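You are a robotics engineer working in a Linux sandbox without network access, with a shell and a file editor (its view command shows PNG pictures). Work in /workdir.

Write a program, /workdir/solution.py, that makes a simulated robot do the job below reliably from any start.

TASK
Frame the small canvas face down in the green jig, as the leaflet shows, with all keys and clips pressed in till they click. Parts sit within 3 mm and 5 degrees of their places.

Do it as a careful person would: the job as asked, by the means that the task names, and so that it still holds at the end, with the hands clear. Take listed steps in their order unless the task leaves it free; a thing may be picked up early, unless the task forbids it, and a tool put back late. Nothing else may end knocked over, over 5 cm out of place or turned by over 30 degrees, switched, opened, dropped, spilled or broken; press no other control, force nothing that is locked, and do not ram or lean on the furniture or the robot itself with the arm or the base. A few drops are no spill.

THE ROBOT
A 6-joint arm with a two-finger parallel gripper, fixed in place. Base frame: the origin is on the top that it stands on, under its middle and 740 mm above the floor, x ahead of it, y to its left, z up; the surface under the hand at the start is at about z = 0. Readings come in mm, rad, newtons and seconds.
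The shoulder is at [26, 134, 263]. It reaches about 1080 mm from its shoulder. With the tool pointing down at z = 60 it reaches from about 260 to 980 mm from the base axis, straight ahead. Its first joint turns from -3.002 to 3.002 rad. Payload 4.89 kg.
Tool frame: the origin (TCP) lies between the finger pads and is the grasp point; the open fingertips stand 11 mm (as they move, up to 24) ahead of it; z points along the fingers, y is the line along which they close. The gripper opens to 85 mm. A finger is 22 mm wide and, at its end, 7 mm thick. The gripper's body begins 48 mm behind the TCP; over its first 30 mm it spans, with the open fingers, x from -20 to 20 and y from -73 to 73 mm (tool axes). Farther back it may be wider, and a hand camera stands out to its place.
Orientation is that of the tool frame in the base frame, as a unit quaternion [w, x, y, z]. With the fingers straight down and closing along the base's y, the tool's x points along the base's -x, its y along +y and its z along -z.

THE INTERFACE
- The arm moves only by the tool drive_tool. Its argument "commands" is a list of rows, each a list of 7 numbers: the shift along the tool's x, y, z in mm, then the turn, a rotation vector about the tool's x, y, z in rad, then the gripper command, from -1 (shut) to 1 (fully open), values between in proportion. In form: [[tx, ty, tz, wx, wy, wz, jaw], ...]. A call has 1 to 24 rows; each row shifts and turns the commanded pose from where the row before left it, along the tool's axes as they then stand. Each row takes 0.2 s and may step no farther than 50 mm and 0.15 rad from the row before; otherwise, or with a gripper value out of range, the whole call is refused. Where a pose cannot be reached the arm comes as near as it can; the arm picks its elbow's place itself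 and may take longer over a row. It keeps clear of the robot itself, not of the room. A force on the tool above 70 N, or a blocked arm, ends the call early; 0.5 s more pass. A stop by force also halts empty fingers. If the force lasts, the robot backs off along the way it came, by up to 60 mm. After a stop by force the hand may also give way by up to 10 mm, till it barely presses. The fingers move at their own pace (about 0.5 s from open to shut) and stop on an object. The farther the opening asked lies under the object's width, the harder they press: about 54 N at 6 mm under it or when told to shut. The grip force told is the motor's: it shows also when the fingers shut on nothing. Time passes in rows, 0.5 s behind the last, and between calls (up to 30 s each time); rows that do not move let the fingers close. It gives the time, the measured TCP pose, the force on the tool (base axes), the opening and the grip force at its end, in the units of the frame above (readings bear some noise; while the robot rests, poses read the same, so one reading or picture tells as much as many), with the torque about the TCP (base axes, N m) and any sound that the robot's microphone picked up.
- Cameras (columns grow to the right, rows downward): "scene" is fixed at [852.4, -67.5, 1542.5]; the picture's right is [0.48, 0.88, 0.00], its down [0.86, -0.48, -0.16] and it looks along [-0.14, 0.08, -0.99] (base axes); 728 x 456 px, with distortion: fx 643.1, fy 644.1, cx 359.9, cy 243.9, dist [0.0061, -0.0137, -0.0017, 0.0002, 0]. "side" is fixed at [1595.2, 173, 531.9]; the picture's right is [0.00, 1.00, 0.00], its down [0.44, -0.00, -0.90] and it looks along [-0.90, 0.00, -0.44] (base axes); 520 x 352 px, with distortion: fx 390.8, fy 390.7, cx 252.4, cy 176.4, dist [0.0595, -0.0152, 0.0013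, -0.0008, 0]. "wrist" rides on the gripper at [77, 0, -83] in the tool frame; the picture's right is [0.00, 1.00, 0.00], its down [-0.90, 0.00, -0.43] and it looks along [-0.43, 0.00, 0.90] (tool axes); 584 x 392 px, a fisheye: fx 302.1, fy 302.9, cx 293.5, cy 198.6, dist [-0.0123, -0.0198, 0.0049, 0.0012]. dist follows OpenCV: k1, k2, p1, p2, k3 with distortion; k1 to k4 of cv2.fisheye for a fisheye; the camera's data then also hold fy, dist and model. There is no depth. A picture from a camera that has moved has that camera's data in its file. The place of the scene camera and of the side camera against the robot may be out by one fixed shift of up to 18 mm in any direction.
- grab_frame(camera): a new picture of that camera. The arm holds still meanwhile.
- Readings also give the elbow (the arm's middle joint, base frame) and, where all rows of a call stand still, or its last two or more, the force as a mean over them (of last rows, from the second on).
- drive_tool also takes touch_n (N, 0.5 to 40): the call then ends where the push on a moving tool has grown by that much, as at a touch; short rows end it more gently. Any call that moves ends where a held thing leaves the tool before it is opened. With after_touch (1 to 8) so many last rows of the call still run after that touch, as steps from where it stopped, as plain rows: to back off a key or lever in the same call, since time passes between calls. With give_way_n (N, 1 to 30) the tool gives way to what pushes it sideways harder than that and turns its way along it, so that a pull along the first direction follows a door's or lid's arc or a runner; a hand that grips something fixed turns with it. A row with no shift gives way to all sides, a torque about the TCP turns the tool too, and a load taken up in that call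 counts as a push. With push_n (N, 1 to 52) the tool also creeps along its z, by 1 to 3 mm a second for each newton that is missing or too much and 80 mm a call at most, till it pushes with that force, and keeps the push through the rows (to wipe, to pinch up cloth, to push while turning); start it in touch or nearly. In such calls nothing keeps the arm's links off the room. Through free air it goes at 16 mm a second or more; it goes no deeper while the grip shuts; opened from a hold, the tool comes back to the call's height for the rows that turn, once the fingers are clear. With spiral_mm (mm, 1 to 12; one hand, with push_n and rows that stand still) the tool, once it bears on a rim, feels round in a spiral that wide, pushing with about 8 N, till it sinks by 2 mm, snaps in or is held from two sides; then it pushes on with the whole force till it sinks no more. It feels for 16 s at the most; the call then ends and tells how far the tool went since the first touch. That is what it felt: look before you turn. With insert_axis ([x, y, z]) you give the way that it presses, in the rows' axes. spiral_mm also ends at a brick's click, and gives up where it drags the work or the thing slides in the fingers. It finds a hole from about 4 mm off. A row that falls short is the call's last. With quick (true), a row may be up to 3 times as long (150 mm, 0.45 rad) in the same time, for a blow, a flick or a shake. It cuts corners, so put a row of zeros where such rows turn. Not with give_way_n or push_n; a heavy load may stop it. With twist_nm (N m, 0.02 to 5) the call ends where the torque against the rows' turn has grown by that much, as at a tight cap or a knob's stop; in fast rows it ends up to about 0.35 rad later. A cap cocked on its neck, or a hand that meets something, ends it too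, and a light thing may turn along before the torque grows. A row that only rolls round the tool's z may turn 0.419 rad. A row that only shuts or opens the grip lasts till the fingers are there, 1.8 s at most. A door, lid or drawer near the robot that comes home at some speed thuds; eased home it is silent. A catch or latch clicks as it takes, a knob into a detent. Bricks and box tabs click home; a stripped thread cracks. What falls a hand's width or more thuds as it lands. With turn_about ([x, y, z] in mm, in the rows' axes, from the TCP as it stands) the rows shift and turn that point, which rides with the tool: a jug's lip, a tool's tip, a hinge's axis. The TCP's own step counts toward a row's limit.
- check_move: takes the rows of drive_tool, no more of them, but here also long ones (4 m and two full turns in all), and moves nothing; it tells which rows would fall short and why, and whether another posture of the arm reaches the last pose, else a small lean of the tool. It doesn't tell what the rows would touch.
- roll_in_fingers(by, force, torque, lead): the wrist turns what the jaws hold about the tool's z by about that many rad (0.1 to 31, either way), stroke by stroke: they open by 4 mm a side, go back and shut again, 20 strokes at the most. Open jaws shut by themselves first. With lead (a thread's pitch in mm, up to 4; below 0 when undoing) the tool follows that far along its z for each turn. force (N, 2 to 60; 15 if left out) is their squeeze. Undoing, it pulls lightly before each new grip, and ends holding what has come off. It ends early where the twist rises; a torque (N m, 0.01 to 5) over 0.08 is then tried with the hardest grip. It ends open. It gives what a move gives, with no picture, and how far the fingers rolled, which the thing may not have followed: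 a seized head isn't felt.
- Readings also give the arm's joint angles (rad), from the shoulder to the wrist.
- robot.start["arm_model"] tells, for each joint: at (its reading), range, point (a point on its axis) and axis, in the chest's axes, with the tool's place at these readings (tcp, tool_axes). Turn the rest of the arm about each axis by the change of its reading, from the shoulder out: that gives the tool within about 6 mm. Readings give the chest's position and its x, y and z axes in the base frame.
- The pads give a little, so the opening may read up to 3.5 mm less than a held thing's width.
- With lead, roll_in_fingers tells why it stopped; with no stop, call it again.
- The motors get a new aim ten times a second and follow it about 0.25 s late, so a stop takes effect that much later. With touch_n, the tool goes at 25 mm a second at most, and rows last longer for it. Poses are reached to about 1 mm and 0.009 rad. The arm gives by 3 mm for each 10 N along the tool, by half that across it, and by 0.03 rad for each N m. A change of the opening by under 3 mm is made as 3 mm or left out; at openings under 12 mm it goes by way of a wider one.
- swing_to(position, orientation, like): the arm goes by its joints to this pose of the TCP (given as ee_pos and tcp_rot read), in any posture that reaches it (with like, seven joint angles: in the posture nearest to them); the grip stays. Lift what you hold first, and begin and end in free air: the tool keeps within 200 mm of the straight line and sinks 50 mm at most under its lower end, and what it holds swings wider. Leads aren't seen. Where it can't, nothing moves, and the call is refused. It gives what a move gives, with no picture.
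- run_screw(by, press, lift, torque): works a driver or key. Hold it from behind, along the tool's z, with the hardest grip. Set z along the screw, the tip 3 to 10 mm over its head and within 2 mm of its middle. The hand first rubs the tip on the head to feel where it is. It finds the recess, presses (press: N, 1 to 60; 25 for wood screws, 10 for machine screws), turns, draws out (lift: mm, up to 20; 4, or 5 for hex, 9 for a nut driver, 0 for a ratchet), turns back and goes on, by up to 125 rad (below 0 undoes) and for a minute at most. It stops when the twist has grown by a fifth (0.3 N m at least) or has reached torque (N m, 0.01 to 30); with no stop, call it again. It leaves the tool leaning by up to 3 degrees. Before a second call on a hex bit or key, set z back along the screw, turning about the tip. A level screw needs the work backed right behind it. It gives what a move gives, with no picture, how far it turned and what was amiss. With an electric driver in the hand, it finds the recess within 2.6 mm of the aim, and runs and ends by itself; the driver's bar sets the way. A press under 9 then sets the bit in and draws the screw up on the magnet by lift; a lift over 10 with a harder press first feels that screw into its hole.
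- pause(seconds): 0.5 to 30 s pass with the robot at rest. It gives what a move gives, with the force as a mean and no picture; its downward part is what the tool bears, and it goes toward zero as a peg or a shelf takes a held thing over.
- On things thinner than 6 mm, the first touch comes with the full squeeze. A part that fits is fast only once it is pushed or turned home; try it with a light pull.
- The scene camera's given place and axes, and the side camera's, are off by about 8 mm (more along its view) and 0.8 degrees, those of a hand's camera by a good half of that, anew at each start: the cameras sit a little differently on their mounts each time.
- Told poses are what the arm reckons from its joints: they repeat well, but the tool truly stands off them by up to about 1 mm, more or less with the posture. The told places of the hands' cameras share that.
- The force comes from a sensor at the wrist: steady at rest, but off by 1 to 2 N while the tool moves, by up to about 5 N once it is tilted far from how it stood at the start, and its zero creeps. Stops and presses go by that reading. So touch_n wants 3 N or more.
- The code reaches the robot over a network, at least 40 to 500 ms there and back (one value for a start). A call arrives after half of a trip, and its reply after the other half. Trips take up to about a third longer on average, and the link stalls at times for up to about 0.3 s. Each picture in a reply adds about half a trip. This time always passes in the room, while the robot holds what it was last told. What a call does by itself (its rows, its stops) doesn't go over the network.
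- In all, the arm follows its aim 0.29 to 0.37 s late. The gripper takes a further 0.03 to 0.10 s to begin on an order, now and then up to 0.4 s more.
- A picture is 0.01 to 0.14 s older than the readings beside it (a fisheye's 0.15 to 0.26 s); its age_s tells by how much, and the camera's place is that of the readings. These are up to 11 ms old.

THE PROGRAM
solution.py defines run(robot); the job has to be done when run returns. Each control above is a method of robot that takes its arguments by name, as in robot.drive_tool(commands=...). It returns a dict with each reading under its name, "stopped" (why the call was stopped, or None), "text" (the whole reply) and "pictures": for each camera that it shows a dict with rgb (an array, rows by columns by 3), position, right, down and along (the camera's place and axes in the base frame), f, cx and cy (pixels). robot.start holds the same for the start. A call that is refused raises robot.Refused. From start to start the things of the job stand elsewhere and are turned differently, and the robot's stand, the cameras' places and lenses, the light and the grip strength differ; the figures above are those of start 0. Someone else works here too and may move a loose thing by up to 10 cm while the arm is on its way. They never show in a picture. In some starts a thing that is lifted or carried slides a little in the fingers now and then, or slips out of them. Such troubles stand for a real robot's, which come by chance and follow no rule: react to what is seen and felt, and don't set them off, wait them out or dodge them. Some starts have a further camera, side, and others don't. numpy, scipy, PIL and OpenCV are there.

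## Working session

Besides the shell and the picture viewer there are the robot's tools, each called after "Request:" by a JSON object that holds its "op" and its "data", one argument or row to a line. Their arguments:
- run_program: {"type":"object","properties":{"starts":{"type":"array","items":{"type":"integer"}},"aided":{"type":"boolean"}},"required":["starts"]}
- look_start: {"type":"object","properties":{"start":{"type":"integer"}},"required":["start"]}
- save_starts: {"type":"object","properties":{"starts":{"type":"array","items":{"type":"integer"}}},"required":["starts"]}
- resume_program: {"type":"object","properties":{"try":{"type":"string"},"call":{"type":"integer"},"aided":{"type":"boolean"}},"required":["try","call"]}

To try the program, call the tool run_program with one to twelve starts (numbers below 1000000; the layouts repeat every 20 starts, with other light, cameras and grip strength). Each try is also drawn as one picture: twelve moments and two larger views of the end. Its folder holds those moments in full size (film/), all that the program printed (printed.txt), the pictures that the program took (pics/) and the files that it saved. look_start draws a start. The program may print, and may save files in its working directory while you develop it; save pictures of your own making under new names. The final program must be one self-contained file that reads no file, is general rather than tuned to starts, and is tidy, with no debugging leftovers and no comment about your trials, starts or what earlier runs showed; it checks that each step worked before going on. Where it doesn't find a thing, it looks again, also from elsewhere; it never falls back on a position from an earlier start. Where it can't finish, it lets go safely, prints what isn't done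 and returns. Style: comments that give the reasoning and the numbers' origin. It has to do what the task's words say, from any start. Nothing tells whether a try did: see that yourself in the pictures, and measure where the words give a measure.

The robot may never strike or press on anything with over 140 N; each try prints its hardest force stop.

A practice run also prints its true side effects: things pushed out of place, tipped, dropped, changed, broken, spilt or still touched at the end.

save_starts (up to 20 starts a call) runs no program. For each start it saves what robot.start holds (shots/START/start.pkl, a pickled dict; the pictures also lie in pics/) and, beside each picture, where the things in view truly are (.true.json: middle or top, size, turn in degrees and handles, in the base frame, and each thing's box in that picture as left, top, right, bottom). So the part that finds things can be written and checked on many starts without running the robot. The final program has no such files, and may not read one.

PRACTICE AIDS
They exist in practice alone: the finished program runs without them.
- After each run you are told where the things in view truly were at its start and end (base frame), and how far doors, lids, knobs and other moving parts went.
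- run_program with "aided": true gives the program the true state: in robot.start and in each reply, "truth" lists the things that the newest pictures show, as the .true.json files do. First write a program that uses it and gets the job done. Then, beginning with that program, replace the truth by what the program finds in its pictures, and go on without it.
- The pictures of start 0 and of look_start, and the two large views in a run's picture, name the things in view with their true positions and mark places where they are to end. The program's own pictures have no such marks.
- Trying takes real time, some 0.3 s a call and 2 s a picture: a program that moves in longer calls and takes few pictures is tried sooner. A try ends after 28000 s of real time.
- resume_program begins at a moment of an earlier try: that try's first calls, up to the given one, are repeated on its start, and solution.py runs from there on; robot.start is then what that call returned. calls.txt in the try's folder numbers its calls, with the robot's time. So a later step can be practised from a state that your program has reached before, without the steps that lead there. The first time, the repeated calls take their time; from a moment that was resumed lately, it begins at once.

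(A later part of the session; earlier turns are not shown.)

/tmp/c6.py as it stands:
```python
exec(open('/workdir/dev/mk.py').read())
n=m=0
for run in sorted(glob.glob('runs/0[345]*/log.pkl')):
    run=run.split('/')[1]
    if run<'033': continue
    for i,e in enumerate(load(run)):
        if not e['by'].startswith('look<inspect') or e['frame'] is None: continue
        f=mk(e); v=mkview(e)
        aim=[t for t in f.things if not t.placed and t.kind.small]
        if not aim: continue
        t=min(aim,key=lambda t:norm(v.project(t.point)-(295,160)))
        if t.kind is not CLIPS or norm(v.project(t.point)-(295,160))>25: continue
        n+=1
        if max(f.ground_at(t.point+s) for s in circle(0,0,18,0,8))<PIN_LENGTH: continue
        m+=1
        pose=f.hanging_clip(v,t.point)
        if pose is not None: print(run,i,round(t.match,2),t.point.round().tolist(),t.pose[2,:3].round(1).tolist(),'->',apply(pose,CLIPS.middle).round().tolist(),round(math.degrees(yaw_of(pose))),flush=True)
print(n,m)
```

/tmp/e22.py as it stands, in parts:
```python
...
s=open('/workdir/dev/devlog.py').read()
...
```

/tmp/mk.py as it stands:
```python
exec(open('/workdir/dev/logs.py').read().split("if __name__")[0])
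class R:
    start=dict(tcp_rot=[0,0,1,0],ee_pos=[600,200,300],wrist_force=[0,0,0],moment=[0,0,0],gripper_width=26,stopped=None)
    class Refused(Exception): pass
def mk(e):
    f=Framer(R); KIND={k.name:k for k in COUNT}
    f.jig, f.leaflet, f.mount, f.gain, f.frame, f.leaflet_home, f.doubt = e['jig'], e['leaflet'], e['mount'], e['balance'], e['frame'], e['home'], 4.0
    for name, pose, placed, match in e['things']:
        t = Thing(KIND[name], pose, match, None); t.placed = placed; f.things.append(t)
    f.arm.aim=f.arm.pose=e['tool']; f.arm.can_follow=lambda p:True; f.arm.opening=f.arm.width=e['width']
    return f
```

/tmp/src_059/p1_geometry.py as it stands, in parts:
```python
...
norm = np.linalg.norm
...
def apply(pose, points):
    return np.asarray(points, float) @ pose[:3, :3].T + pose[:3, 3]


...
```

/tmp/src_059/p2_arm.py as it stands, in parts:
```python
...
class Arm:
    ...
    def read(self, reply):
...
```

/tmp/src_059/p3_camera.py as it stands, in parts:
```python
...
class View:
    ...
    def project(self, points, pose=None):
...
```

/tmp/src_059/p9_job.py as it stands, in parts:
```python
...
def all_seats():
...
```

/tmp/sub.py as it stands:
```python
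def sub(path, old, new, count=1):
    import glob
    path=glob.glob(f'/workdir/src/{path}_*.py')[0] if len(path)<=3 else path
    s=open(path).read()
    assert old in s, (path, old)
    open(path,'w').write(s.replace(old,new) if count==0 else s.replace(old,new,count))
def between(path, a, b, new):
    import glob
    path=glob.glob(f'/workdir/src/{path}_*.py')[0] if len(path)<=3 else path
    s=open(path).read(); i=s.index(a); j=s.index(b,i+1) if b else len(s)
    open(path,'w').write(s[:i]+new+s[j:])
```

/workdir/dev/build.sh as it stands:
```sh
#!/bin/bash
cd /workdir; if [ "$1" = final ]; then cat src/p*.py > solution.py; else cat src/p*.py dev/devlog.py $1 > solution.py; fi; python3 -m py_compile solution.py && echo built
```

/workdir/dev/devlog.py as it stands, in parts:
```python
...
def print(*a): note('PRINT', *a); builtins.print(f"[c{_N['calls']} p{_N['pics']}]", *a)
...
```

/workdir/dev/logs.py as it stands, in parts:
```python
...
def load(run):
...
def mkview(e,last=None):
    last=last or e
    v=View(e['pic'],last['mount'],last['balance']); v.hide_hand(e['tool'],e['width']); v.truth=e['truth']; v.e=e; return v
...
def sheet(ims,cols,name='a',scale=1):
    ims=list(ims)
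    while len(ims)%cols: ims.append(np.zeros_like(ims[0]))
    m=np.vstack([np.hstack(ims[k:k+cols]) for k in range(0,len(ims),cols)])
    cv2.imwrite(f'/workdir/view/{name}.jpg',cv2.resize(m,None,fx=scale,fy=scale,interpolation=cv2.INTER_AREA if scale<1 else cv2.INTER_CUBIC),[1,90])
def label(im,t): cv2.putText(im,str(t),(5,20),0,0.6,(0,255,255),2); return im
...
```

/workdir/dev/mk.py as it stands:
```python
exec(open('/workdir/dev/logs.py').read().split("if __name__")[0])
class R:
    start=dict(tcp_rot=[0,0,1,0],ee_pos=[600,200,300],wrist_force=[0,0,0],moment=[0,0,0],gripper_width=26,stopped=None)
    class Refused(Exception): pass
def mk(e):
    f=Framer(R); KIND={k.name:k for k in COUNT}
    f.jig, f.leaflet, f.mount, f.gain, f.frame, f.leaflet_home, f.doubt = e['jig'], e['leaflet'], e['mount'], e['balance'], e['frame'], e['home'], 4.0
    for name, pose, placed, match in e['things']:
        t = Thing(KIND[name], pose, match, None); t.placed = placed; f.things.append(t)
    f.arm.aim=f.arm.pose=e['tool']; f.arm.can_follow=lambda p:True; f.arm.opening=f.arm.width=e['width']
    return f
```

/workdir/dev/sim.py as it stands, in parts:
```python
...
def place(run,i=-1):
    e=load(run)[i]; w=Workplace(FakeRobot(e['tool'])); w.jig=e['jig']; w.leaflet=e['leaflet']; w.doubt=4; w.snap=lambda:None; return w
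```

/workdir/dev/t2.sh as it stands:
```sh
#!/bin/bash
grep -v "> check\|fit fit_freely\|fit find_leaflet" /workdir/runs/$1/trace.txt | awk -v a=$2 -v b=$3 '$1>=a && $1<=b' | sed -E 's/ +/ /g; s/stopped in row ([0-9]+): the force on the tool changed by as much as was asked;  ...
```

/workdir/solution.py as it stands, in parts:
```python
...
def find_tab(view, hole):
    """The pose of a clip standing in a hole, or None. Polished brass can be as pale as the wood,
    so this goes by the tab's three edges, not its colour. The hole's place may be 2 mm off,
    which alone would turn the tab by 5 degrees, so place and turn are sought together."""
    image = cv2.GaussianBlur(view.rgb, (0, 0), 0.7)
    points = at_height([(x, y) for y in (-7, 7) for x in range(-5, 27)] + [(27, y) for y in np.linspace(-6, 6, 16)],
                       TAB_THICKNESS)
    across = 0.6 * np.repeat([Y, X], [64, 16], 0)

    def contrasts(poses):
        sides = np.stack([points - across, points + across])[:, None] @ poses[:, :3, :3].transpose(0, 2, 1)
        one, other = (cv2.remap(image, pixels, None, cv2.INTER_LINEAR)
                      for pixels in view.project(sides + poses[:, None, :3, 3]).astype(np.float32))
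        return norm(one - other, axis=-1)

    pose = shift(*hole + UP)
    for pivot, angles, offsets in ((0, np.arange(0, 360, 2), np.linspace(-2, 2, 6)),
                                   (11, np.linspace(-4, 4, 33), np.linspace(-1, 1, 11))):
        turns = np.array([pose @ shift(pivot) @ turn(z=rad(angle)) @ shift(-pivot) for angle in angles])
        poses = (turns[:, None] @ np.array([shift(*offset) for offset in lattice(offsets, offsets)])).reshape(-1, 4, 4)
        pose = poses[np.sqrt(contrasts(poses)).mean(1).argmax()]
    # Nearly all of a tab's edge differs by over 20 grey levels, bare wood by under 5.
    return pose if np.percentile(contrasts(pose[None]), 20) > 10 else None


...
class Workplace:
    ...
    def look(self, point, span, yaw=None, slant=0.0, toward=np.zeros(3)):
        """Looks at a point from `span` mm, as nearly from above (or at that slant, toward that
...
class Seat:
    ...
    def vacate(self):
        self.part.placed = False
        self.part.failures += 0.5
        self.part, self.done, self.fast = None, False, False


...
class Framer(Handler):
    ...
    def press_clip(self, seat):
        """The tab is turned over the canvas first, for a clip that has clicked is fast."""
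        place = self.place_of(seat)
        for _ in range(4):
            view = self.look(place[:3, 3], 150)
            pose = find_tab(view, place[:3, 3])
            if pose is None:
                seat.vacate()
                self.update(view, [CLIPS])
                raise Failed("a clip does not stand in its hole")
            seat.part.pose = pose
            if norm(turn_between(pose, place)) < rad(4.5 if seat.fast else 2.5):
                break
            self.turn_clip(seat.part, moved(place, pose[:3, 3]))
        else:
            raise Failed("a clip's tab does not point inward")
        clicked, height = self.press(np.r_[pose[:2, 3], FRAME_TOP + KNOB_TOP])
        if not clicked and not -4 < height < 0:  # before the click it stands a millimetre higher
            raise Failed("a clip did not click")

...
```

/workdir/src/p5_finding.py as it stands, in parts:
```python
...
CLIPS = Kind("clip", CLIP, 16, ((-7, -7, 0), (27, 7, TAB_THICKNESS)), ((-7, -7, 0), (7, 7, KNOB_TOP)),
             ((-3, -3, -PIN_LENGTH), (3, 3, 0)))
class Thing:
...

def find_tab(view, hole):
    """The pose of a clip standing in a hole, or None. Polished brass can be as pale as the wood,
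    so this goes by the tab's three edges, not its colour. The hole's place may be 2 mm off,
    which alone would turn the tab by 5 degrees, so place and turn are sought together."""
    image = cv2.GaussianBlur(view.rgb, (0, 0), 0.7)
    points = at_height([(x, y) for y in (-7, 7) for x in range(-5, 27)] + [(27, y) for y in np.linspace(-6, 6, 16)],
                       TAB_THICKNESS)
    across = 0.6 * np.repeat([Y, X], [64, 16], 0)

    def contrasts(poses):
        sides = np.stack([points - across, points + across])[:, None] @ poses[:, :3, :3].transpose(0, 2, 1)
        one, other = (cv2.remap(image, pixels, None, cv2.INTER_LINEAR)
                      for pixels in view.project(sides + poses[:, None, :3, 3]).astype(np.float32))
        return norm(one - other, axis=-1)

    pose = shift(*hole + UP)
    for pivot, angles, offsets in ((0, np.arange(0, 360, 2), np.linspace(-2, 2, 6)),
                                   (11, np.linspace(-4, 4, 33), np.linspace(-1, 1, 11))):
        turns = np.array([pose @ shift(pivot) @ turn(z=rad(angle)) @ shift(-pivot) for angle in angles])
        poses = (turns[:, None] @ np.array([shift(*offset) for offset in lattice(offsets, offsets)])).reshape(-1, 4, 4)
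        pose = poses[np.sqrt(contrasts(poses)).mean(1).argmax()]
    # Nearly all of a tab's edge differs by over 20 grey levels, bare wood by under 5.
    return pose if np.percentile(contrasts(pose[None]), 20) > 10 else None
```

View /workdir/view/a.jpg

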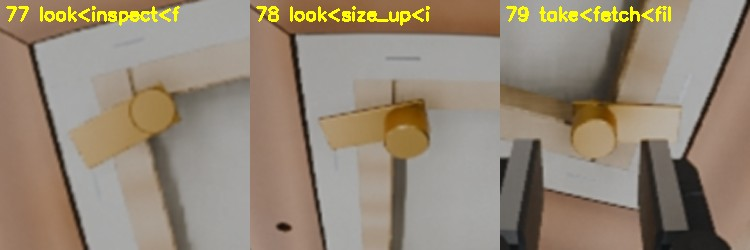

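Request:
{"op": "run_program", "data": {
  "starts": [127,147,167,187]
}}

```text
start 127: the program ran to its end; ended at 1492 s after 857 calls; force stops 0; side effects: none; picture: runs/060_start127/film.png
truly, at the start (base frame, mm): long frame moulding middle [356.0, 168.0, 12.0], turned -173.0 degrees; short frame moulding middle [339.0, -2.0, 12.0], turned 179.0 degrees; long frame moulding middle [378.0, 75.0, 12.0], turned -5.0 degrees; short frame moulding middle [379.0, -104.0, 12.0], turned -16.0 degrees; small canvas middle [400.0, 809.0, 9.0], turned 91.0 degrees; dovetail key middle [477.0, 635.0, 8.0], turned -69.0 degrees; canvas clip middle [149.0, 414.0, 7.0], turned -80.0 degrees; dovetail key middle [279.0, 799.0, 8.0], turned 97.0 degrees; canvas clip middle [53.0, 695.0, 7.0], turned -40.0 degrees; dovetail key middle [153.0, 566.0, 8.0], turned -16.0 degrees; canvas clip middle [173.0, 744.0, 17.0], turned 74.0 degrees; dovetail key middle [209.0, 833.0, 8.0], turned -75.0 degrees; canvas clip middle [292.0, 618.0, 7.0], turned -93.0 degrees
truly, at the end (base frame, mm): long frame moulding middle [241.0, 400.0, 24.0], turned -90.0 degrees; short frame moulding middle [345.0, 265.0, 24.0], turned 0.0 degrees; long frame moulding middle [450.0, 400.0, 24.0], turned 90.0 degrees; short frame moulding middle [346.0, 535.0, 24.0], turned -180.0 degrees; small canvas middle [344.0, 399.0, 27.0], turned 90.0 degrees; dovetail key middle [453.0, 262.0, 28.0], turned -180.0 degrees; canvas clip middle [249.0, 400.0, 37.0], turned -88.0 degrees; dovetail key middle [453.0, 538.0, 28.0], turned 90.0 degrees; canvas clip middle [441.0, 400.0, 37.0], turned 89.0 degrees; dovetail key middle [238.0, 538.0, 28.0], turned 0.0 degrees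; canvas clip middle [345.0, 274.0, 37.0], turned 0.0 degrees; dovetail key middle [237.0, 262.0, 28.0], turned -90.0 degrees; canvas clip middle [346.0, 526.0, 37.0], turned -179.0 degrees; leaflet middle [-12.0, 402.0, 133.0], turned 90.0 degrees; clip holder middle [153.0, 748.0, 8.0], turned 90.0 degrees
[c754 p75] trying again: a clip does not stand in its hole
[c762 p77] trying again: what seemed to be a clip does not look like one
[c770 p79] trying again: what seemed to be a clip does not look like one
[c778 p81] trying again: what seemed to be a clip does not look like one
[c857 p88] the canvas is framed
[c857 p88] robot 1491 s, real 1627 s, cpu 160 s

start 147: the program ran to its end; ended at 1050 s after 810 calls; force stops 0; side effects: none; picture: runs/060_start147/film.png
truly, at the start (base frame, mm): long frame moulding middle [356.0, 168.0, 12.0], turned -173.0 degrees; short frame moulding middle [339.0, -2.0, 12.0], turned 179.0 degrees; long frame moulding middle [378.0, 75.0, 12.0], turned -5.0 degrees; short frame moulding middle [379.0, -104.0, 12.0], turned -16.0 degrees; small canvas middle [400.0, 809.0, 9.0], turned 91.0 degrees; dovetail key middle [477.0, 635.0, 8.0], turned -69.0 degrees; canvas clip middle [149.0, 414.0, 7.0], turned -80.0 degrees; dovetail key middle [279.0, 799.0, 8.0], turned 97.0 degrees; canvas clip middle [53.0, 695.0, 7.0], turned -40.0 degrees; dovetail key middle [153.0, 566.0, 8.0], turned -16.0 degrees; canvas clip middle [173.0, 744.0, 17.0], turned 74.0 degrees; dovetail key middle [209.0, 833.0, 8.0], turned -75.0 degrees; canvas clip middle [292.0, 618.0, 7.0], turned -93.0 degrees
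truly, at the end (base frame, mm): long frame moulding middle [449.0, 400.0, 24.0], turned 90.0 degrees; short frame moulding middle [345.0, 266.0, 24.0], turned 0.0 degrees; long frame moulding middle [241.0, 400.0, 24.0], turned -90.0 degrees; short frame moulding middle [345.0, 535.0, 24.0], turned 180.0 degrees; small canvas middle [345.0, 400.0, 27.0], turned 90.0 degrees; dovetail key middle [453.0, 262.0, 28.0], turned 180.0 degrees; canvas clip middle [249.0, 401.0, 37.0], turned -89.0 degrees; dovetail key middle [453.0, 538.0, 28.0], turned 90.0 degrees; canvas clip middle [441.0, 400.0, 37.0], turned 90.0 degrees; dovetail key middle [237.0, 538.0, 28.0], turned 1.0 degrees; canvas clip middle [345.0, 274.0, 37.0], turned 0.0 degrees; dovetail key middle [237.0, 262.0, 28.0], turned -90.0 degrees; canvas clip middle [345.0, 526.0, 37.0], turned 179.0 degrees; leaflet middle [-12.0, 402.0, 133.0], turned 90.0 degrees; clip holder middle [153.0, 748.0, 8.0], turned 90.0 degrees
[c79 p19] trying again: a long moulding was not where it had been
[c810 p77] the canvas is framed
[c810 p77] robot 1050 s, real 1184 s, cpu 117 s

start 167: the program ran to its end; ended at 1336 s after 816 calls; force stops 0; side effects: none; picture: runs/060_start167/film.png
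truly, at the start (base frame, mm): long frame moulding middle [356.0, 168.0, 12.0], turned -173.0 degrees; short frame moulding middle [339.0, -2.0, 12.0], turned 179.0 degrees; long frame moulding middle [378.0, 75.0, 12.0], turned -5.0 degrees; short frame moulding middle [379.0, -104.0, 12.0], turned -16.0 degrees; small canvas middle [400.0, 809.0, 9.0], turned 91.0 degrees; dovetail key middle [477.0, 635.0, 8.0], turned -69.0 degrees; canvas clip middle [149.0, 414.0, 7.0], turned -80.0 degrees; dovetail key middle [279.0, 799.0, 8.0], turned 97.0 degrees; canvas clip middle [53.0, 695.0, 7.0], turned -40.0 degrees; dovetail key middle [153.0, 566.0, 8.0], turned -16.0 degrees; canvas clip middle [173.0, 744.0, 17.0], turned 74.0 degrees; dovetail key middle [209.0, 833.0, 8.0], turned -75.0 degrees; canvas clip middle [292.0, 618.0, 7.0], turned -93.0 degrees
truly, at the end (base frame, mm): long frame moulding middle [240.0, 400.0, 24.0], turned -90.0 degrees; short frame moulding middle [345.0, 265.0, 24.0], turned 0.0 degrees; long frame moulding middle [449.0, 400.0, 24.0], turned 90.0 degrees; short frame moulding middle [345.0, 535.0, 24.0], turned 180.0 degrees; small canvas middle [345.0, 399.0, 27.0], turned 90.0 degrees; dovetail key middle [453.0, 262.0, 28.0], turned -180.0 degrees; canvas clip middle [441.0, 400.0, 37.0], turned 91.0 degrees; dovetail key middle [453.0, 538.0, 28.0], turned 90.0 degrees; canvas clip middle [345.0, 274.0, 37.0], turned 0.0 degrees; dovetail key middle [237.0, 538.0, 28.0], turned 0.0 degrees; canvas clip middle [249.0, 400.0, 37.0], turned -91.0 degrees; dovetail key middle [237.0, 262.0, 28.0], turned -90.0 degrees; canvas clip middle [345.0, 526.0, 37.0], turned -179.0 degrees; leaflet middle [-16.0, 413.0, 133.0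], turned 90.0 degrees; clip holder middle [153.0, 748.0, 8.0], turned 90.0 degrees
[c78 p19] trying again: no clear way
[c816 p80] the canvas is framed
[c816 p80] robot 1336 s, real 1530 s, cpu 136 s

start 187: the program ran to its end; ended at 1107 s after 811 calls; force stops 1, the hardest at 70 N; side effects: none; picture: runs/060_start187/film.png
truly, at the start (base frame, mm): long frame moulding middle [356.0, 168.0, 12.0], turned -173.0 degrees; short frame moulding middle [339.0, -2.0, 12.0], turned 179.0 degrees; long frame moulding middle [378.0, 75.0, 12.0], turned -5.0 degrees; short frame moulding middle [379.0, -104.0, 12.0], turned -16.0 degrees; small canvas middle [400.0, 809.0, 9.0], turned 91.0 degrees; dovetail key middle [477.0, 635.0, 8.0], turned -69.0 degrees; canvas clip middle [149.0, 414.0, 7.0], turned -80.0 degrees; dovetail key middle [279.0, 799.0, 8.0], turned 97.0 degrees; canvas clip middle [53.0, 695.0, 7.0], turned -40.0 degrees; dovetail key middle [153.0, 566.0, 8.0], turned -16.0 degrees; canvas clip middle [173.0, 744.0, 17.0], turned 74.0 degrees; dovetail key middle [209.0, 833.0, 8.0], turned -75.0 degrees; canvas clip middle [292.0, 618.0, 7.0], turned -93.0 degrees
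truly, at the end (base frame, mm): long frame moulding middle [241.0, 401.0, 24.0], turned -90.0 degrees; short frame moulding middle [345.0, 266.0, 24.0], turned 0.0 degrees; long frame moulding middle [450.0, 400.0, 24.0], turned 90.0 degrees; short frame moulding middle [346.0, 535.0, 24.0], turned -180.0 degrees; small canvas middle [346.0, 400.0, 27.0], turned 90.0 degrees; dovetail key middle [453.0, 262.0, 28.0], turned -180.0 degrees; canvas clip middle [249.0, 400.0, 37.0], turned -91.0 degrees; dovetail key middle [453.0, 538.0, 28.0], turned 89.0 degrees; canvas clip middle [441.0, 400.0, 37.0], turned 89.0 degrees; dovetail key middle [238.0, 538.0, 28.0], turned 0.0 degrees; canvas clip middle [345.0, 274.0, 37.0], turned -1.0 degrees; dovetail key middle [237.0, 263.0, 28.0], turned -90.0 degrees; canvas clip middle [346.0, 526.0, 37.0], turned -180.0 degrees; leaflet middle [-12.0, 402.0, 133.0], turned 90.0 degrees
[c811 p75] the canvas is framed
[c811 p75] robot 1107 s, real 1270 s, cpu 117 s
```

```bash
cd /workdir; export OMP_NUM_THREADS=1; bash dev/t2.sh 060_start127 725 815 120 | grep -v "fit size_up" | head -32; grep -n -B3 -A3 "70 N\|above\|exceed" runs/060_start187/trace.txt | cut -c1-170 | head -12; cat > /tmp/c7.py <<'EOF'
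exec(open('/workdir/dev/mk.py').read())
L=load('060_start127'); ims=[]
for i in range(73,79):
    e=L[i]; v=mkview(e); px=np.array([295.,160.]); r=70
    ims.append(label(cv2.resize(cv2.getRectSubPix(e['pic']['rgb'][...,::-1].copy(),(2*r,2*r),tuple(map(float,px))),(200,200),interpolation=cv2.INTER_CUBIC),f"{i} {e['by'][:14]}"))
sheet(ims,6)
EOF
python3 /tmp/c7.py
```

```text
735 p73 = [341.5 162.3 16. ]/73.4 F [-0.07 -0.48 0.26] M [ 0.05 -0.03 0.02] w 14.4
740 p74 fit stand_clip 1.00 [-0. -0.8 0. 0. 0. -0. ]
740 p74 sink [-135.1 -0.2 37. ]/-0.0 13.0 1.5 
746 p74 > TOUCH r7 [344.6 264.6 73.4] [ 0.3 -0.4 0.9]
747 p74 > TOUCH r6 [344.6 264.6 73.4] [ 0.6 -0.2 0.9]
748 p74 > stopped in row 3: it sank and bears again, or is held from two sides; the c [345.5 263.9 65.1] [ 0.1 -0.1 1.3]
748 p74 = True [-135.6 -0.5 37.5]/0.0 F [-0.58 -0.78 6.19] M [ 0.02 -0.05 0.02] w 13.9
754 p75 tab False []
754 p75 PRINT trying again: a clip does not stand in its hole
754 p75 recover a clip
754 p75 fill <seat clip [-136. -0.]>
758 p76 tab 86.2 [-0.39 -0.57] []
762 p77 PRINT trying again: what seemed to be a clip does not look like one
762 p77 recover what s
762 p77 fill <seat clip [-136. -0.]>
766 p78 tab 86.2 [-0.21 -0.79] []
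770 p79 PRINT trying again: what seemed to be a clip does not look like one
770 p79 recover what s
770 p79 fill <seat clip [-136. -0.]>
778 p81 PRINT trying again: what seemed to be a clip does not look like one
778 p81 recover what s
778 p81 fill <seat clip [-136. -0.]>
786 p83 take <clip [-126. -1. 37.] m0.71 f3.5> <g o26 w1.20>
790 p84 fit take 0.82 [-0.6 0.4 -0.1 0.4 0.1 -3.3]
790 p84 fit take 0.76 [ 0.4 -0.3 0. -0.4 -0.1 2.8]
790 p84 close_on <clip [-127. -1. 37.] m0.71 f3.5> <g o26 w1.20>
798 p84 = [-136.2 -0.3 37.8]/-7.4 F [-0.02 0.44 1.33] M [ 0.08 -0.05 0.03] w 14.4
802 p85 fit stand_clip 1.00 [-0.4 -0.4 0. 0. 0. -0. ]
802 p85 sink [-135.5 0.2 37. ]/-0.0 13.0 1.5 
808 p85 > TOUCH r6 [344.1 265. 73.2] [ 0. -0.1 1. ]
809 p85 > TOUCH r6 [344.1 265. 73.2] [0.2 0. 1.1]
810 p85 > stopped in row 3: it sank and bears again, or is held from two sides; the c [344.3 263.3 63.7] [0.1 0.3 0.2]
111- 444    630 p47   sink [-138.8  108.1   37. ]/45.1 14.0 0.5  
112- 450    638 p47    = True [-138.8  108.1   38.3]/45.1 F [ 0.1  0.2 -0.1] M [-0.02  0.01  0.03] w 19.9
113- 452    640 p47   press 
114: 463    655 p47      > snap stopped in row 3: the force on the tool passed its limit at 70 N (the readi [237.  261.7  60. ] [-1.3 -1.   5.9]
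115- 464    656 p47    = True -0.930  F [-0.3 -0.2 -0.2] M [ 0.04 -0.04  0.  ] w 0.0
116- 464    656 p47  fill <seat canvas [0. 0.]>
117- 469    661 p48    fit check_frame 0.83 [-0.2 -0.   0.   0.   0.   0. ]
```

View /workdir/view/a.jpg

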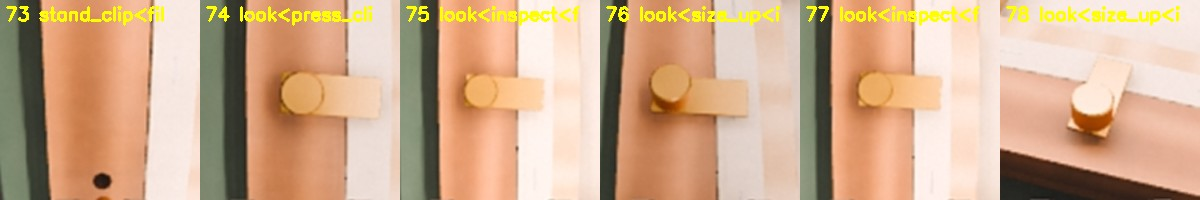

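```bash
cd /workdir; export OMP_NUM_THREADS=1; cat > /tmp/c8.py <<'EOF'
exec(open('/workdir/dev/mk.py').read())
src=open('/workdir/src/p5_finding.py').read(); s=src[src.index('def find_tab'):].replace('return pose if np.percentile(contrasts(pose[None]), 20) > 10 else None','return pose, np.percentile(contrasts(pose[None]), [20,35,50])'); exec(s)
seats=[s for s in all_seats() if s.kind is CLIPS]; pos=[];neg=[]
for run in sorted(glob.glob('runs/0[4-6]*/log.pkl')):
    run=run.split('/')[1]
    if run<'048': continue
    k=0
    for i,e in enumerate(load(run)):
        if not e['by'].startswith('look<press_clip'): continue
        v=mkview(e); place=min((e['frame']@s.pose for s in seats),key=lambda p:norm(v.project(p[:3,3])-(295,160)))
        pos.append((*find_tab(v,place[:3,3])[1],run,i))
        k+=1
        if k%3==0: neg.append((*find_tab(v,apply(place,(0,60*(-1)**k,0)))[1],run,i))
P=np.array([p[:3] for p in pos]); N=np.array([p[:3] for p in neg])
print(len(P),np.percentile(P,[0,1,5,50],axis=0).round(1).T); print(len(N),np.percentile(N,[50,95,99,100],axis=0).round(1).T)
for p in sorted(pos)[:8]: print(np.round(p[:3],1),p[3:])
for p in sorted(neg)[-4:]: print('neg',np.round(p[:3],1),p[3:])
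EOF
time python3 /tmp/c8.py
```

```text
428 [[ 9.4 15.2 20.1 32.7]
 [12.8 21.2 26.3 43.5]
 [14.5 24.1 32.5 53.7]]
115 [[ 1.9  3.5  5.3  6.3]
 [ 3.4 10.6 25.7 29.1]
 [ 4.8 49.5 56.3 71.6]]
[ 9.4 12.8 14.5] ('060_start127', 74)
[11.2 14.6 18.2] ('060_start127', 85)
[11.8 14.7 20.1] ('048_start61', 70)
[12.5 13.6 15.7] ('048_start61', 78)
[14.5 35.9 41.4] ('060_start127', 59)
[17.2 24.2 35.1] ('048_start61', 71)
[18.  28.3 45.4] ('060_start127', 86)
[18.1 23.6 30.1] ('060_start127', 60)
neg [ 4.1  9.7 50.5] ('048_start66', 74)
neg [ 5.1 29.1 71.6] ('055_start92', 72)
neg [ 5.3 11.2 49.7] ('048_start62', 92)
neg [ 6.3 27.1 47.2] ('048_start58', 109)
real	2m40.147s
user	2m11.413s
sys	0m33.528s
```

```bash
cd /workdir; export OMP_NUM_THREADS=1; cat > /tmp/e7.py <<'EOF'
exec(open('/tmp/sub.py').read())
sub('p5','''    # Nearly all of a tab's edge differs by over 20 grey levels, bare wood by under 5.
    return pose if np.percentile(contrasts(pose[None]), 20) > 10 else None
''','''    # Even in glaring light most of a tab's edge differs by over 9 grey levels, bare wood by under 7.
    return pose if np.percentile(contrasts(pose[None]), 20) > 8 else None
''')
sub('p9','''            view = self.look(place[:3, 3], 150)
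            pose = find_tab(view, place[:3, 3])
            if pose is None:
                seat.vacate()
''','''            for slant in (0.0, 0.3):  # from straight above, the tab may mirror the lamp
                view = self.look(place[:3, 3], 150, slant=slant)
                pose = find_tab(view, place[:3, 3])
                if pose is not None:
                    break
            else:
                seat.vacate()
''')
EOF
python3 /tmp/e7.py; grep -n "def press_clip" -A24 src/p9*; python3 /tmp/c6.py | cut -c1-110; dev/build.sh final; awk 'length>120' solution.py; cp solution.py /tmp/final_061.py; cp -r src /tmp/src_061
```

```text
283:    def press_clip(self, seat):
284-        """The tab is turned over the canvas first, for a clip that has clicked is fast."""
285-        place = self.place_of(seat)
286-        for _ in range(4):
287-            for slant in (0.0, 0.3):  # from straight above, the tab may mirror the lamp
288-                view = self.look(place[:3, 3], 150, slant=slant)
289-                pose = find_tab(view, place[:3, 3])
290-                if pose is not None:
291-                    break
292-            else:
293-                seat.vacate()
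294-                self.update(view, [CLIPS])
295-                raise Failed("a clip does not stand in its hole")
296-            seat.part.pose = pose
297-            if norm(turn_between(pose, place)) < rad(4.5 if seat.fast else 2.5):
298-                break
299-            self.turn_clip(seat.part, moved(place, pose[:3, 3]))
300-        else:
301-            raise Failed("a clip's tab does not point inward")
302-        clicked, height = self.press(np.r_[pose[:2, 3], FRAME_TOP + KNOB_TOP])
303-        if not clicked and not -4 < height < 0:  # before the click it stands a millimetre higher
304-            raise Failed("a clip did not click")
305-
306-    def fill(self, seat):
307-        put_in, finish = {LONG: (self.lay_moulding, self.check_frame), SHORT: (self.lay_moulding, self.check_frame),
037_start47 61 0.84 [175.0, 750.0, 27.0] [0.0, 0.0, 1.0] -> [173.0, 744.0, 17.0] 164
048_start67 69 0.84 [175.0, 749.0, 27.0] [0.0, 0.0, 1.0] -> [173.0, 743.0, 17.0] 165
048_start67 71 0.93 [174.0, 743.0, 24.0] [-0.4, 0.0, 0.9] -> [173.0, 744.0, 17.0] 166
055_start87 99 0.85 [171.0, 742.0, 24.0] [-0.4, 0.0, 0.9] -> [172.0, 744.0, 17.0] 164
058_start106 77 0.55 [404.0, 493.0, 32.0] [0.0, 0.0, 1.0] -> [403.0, 497.0, 37.0] 104
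852 83
built
```

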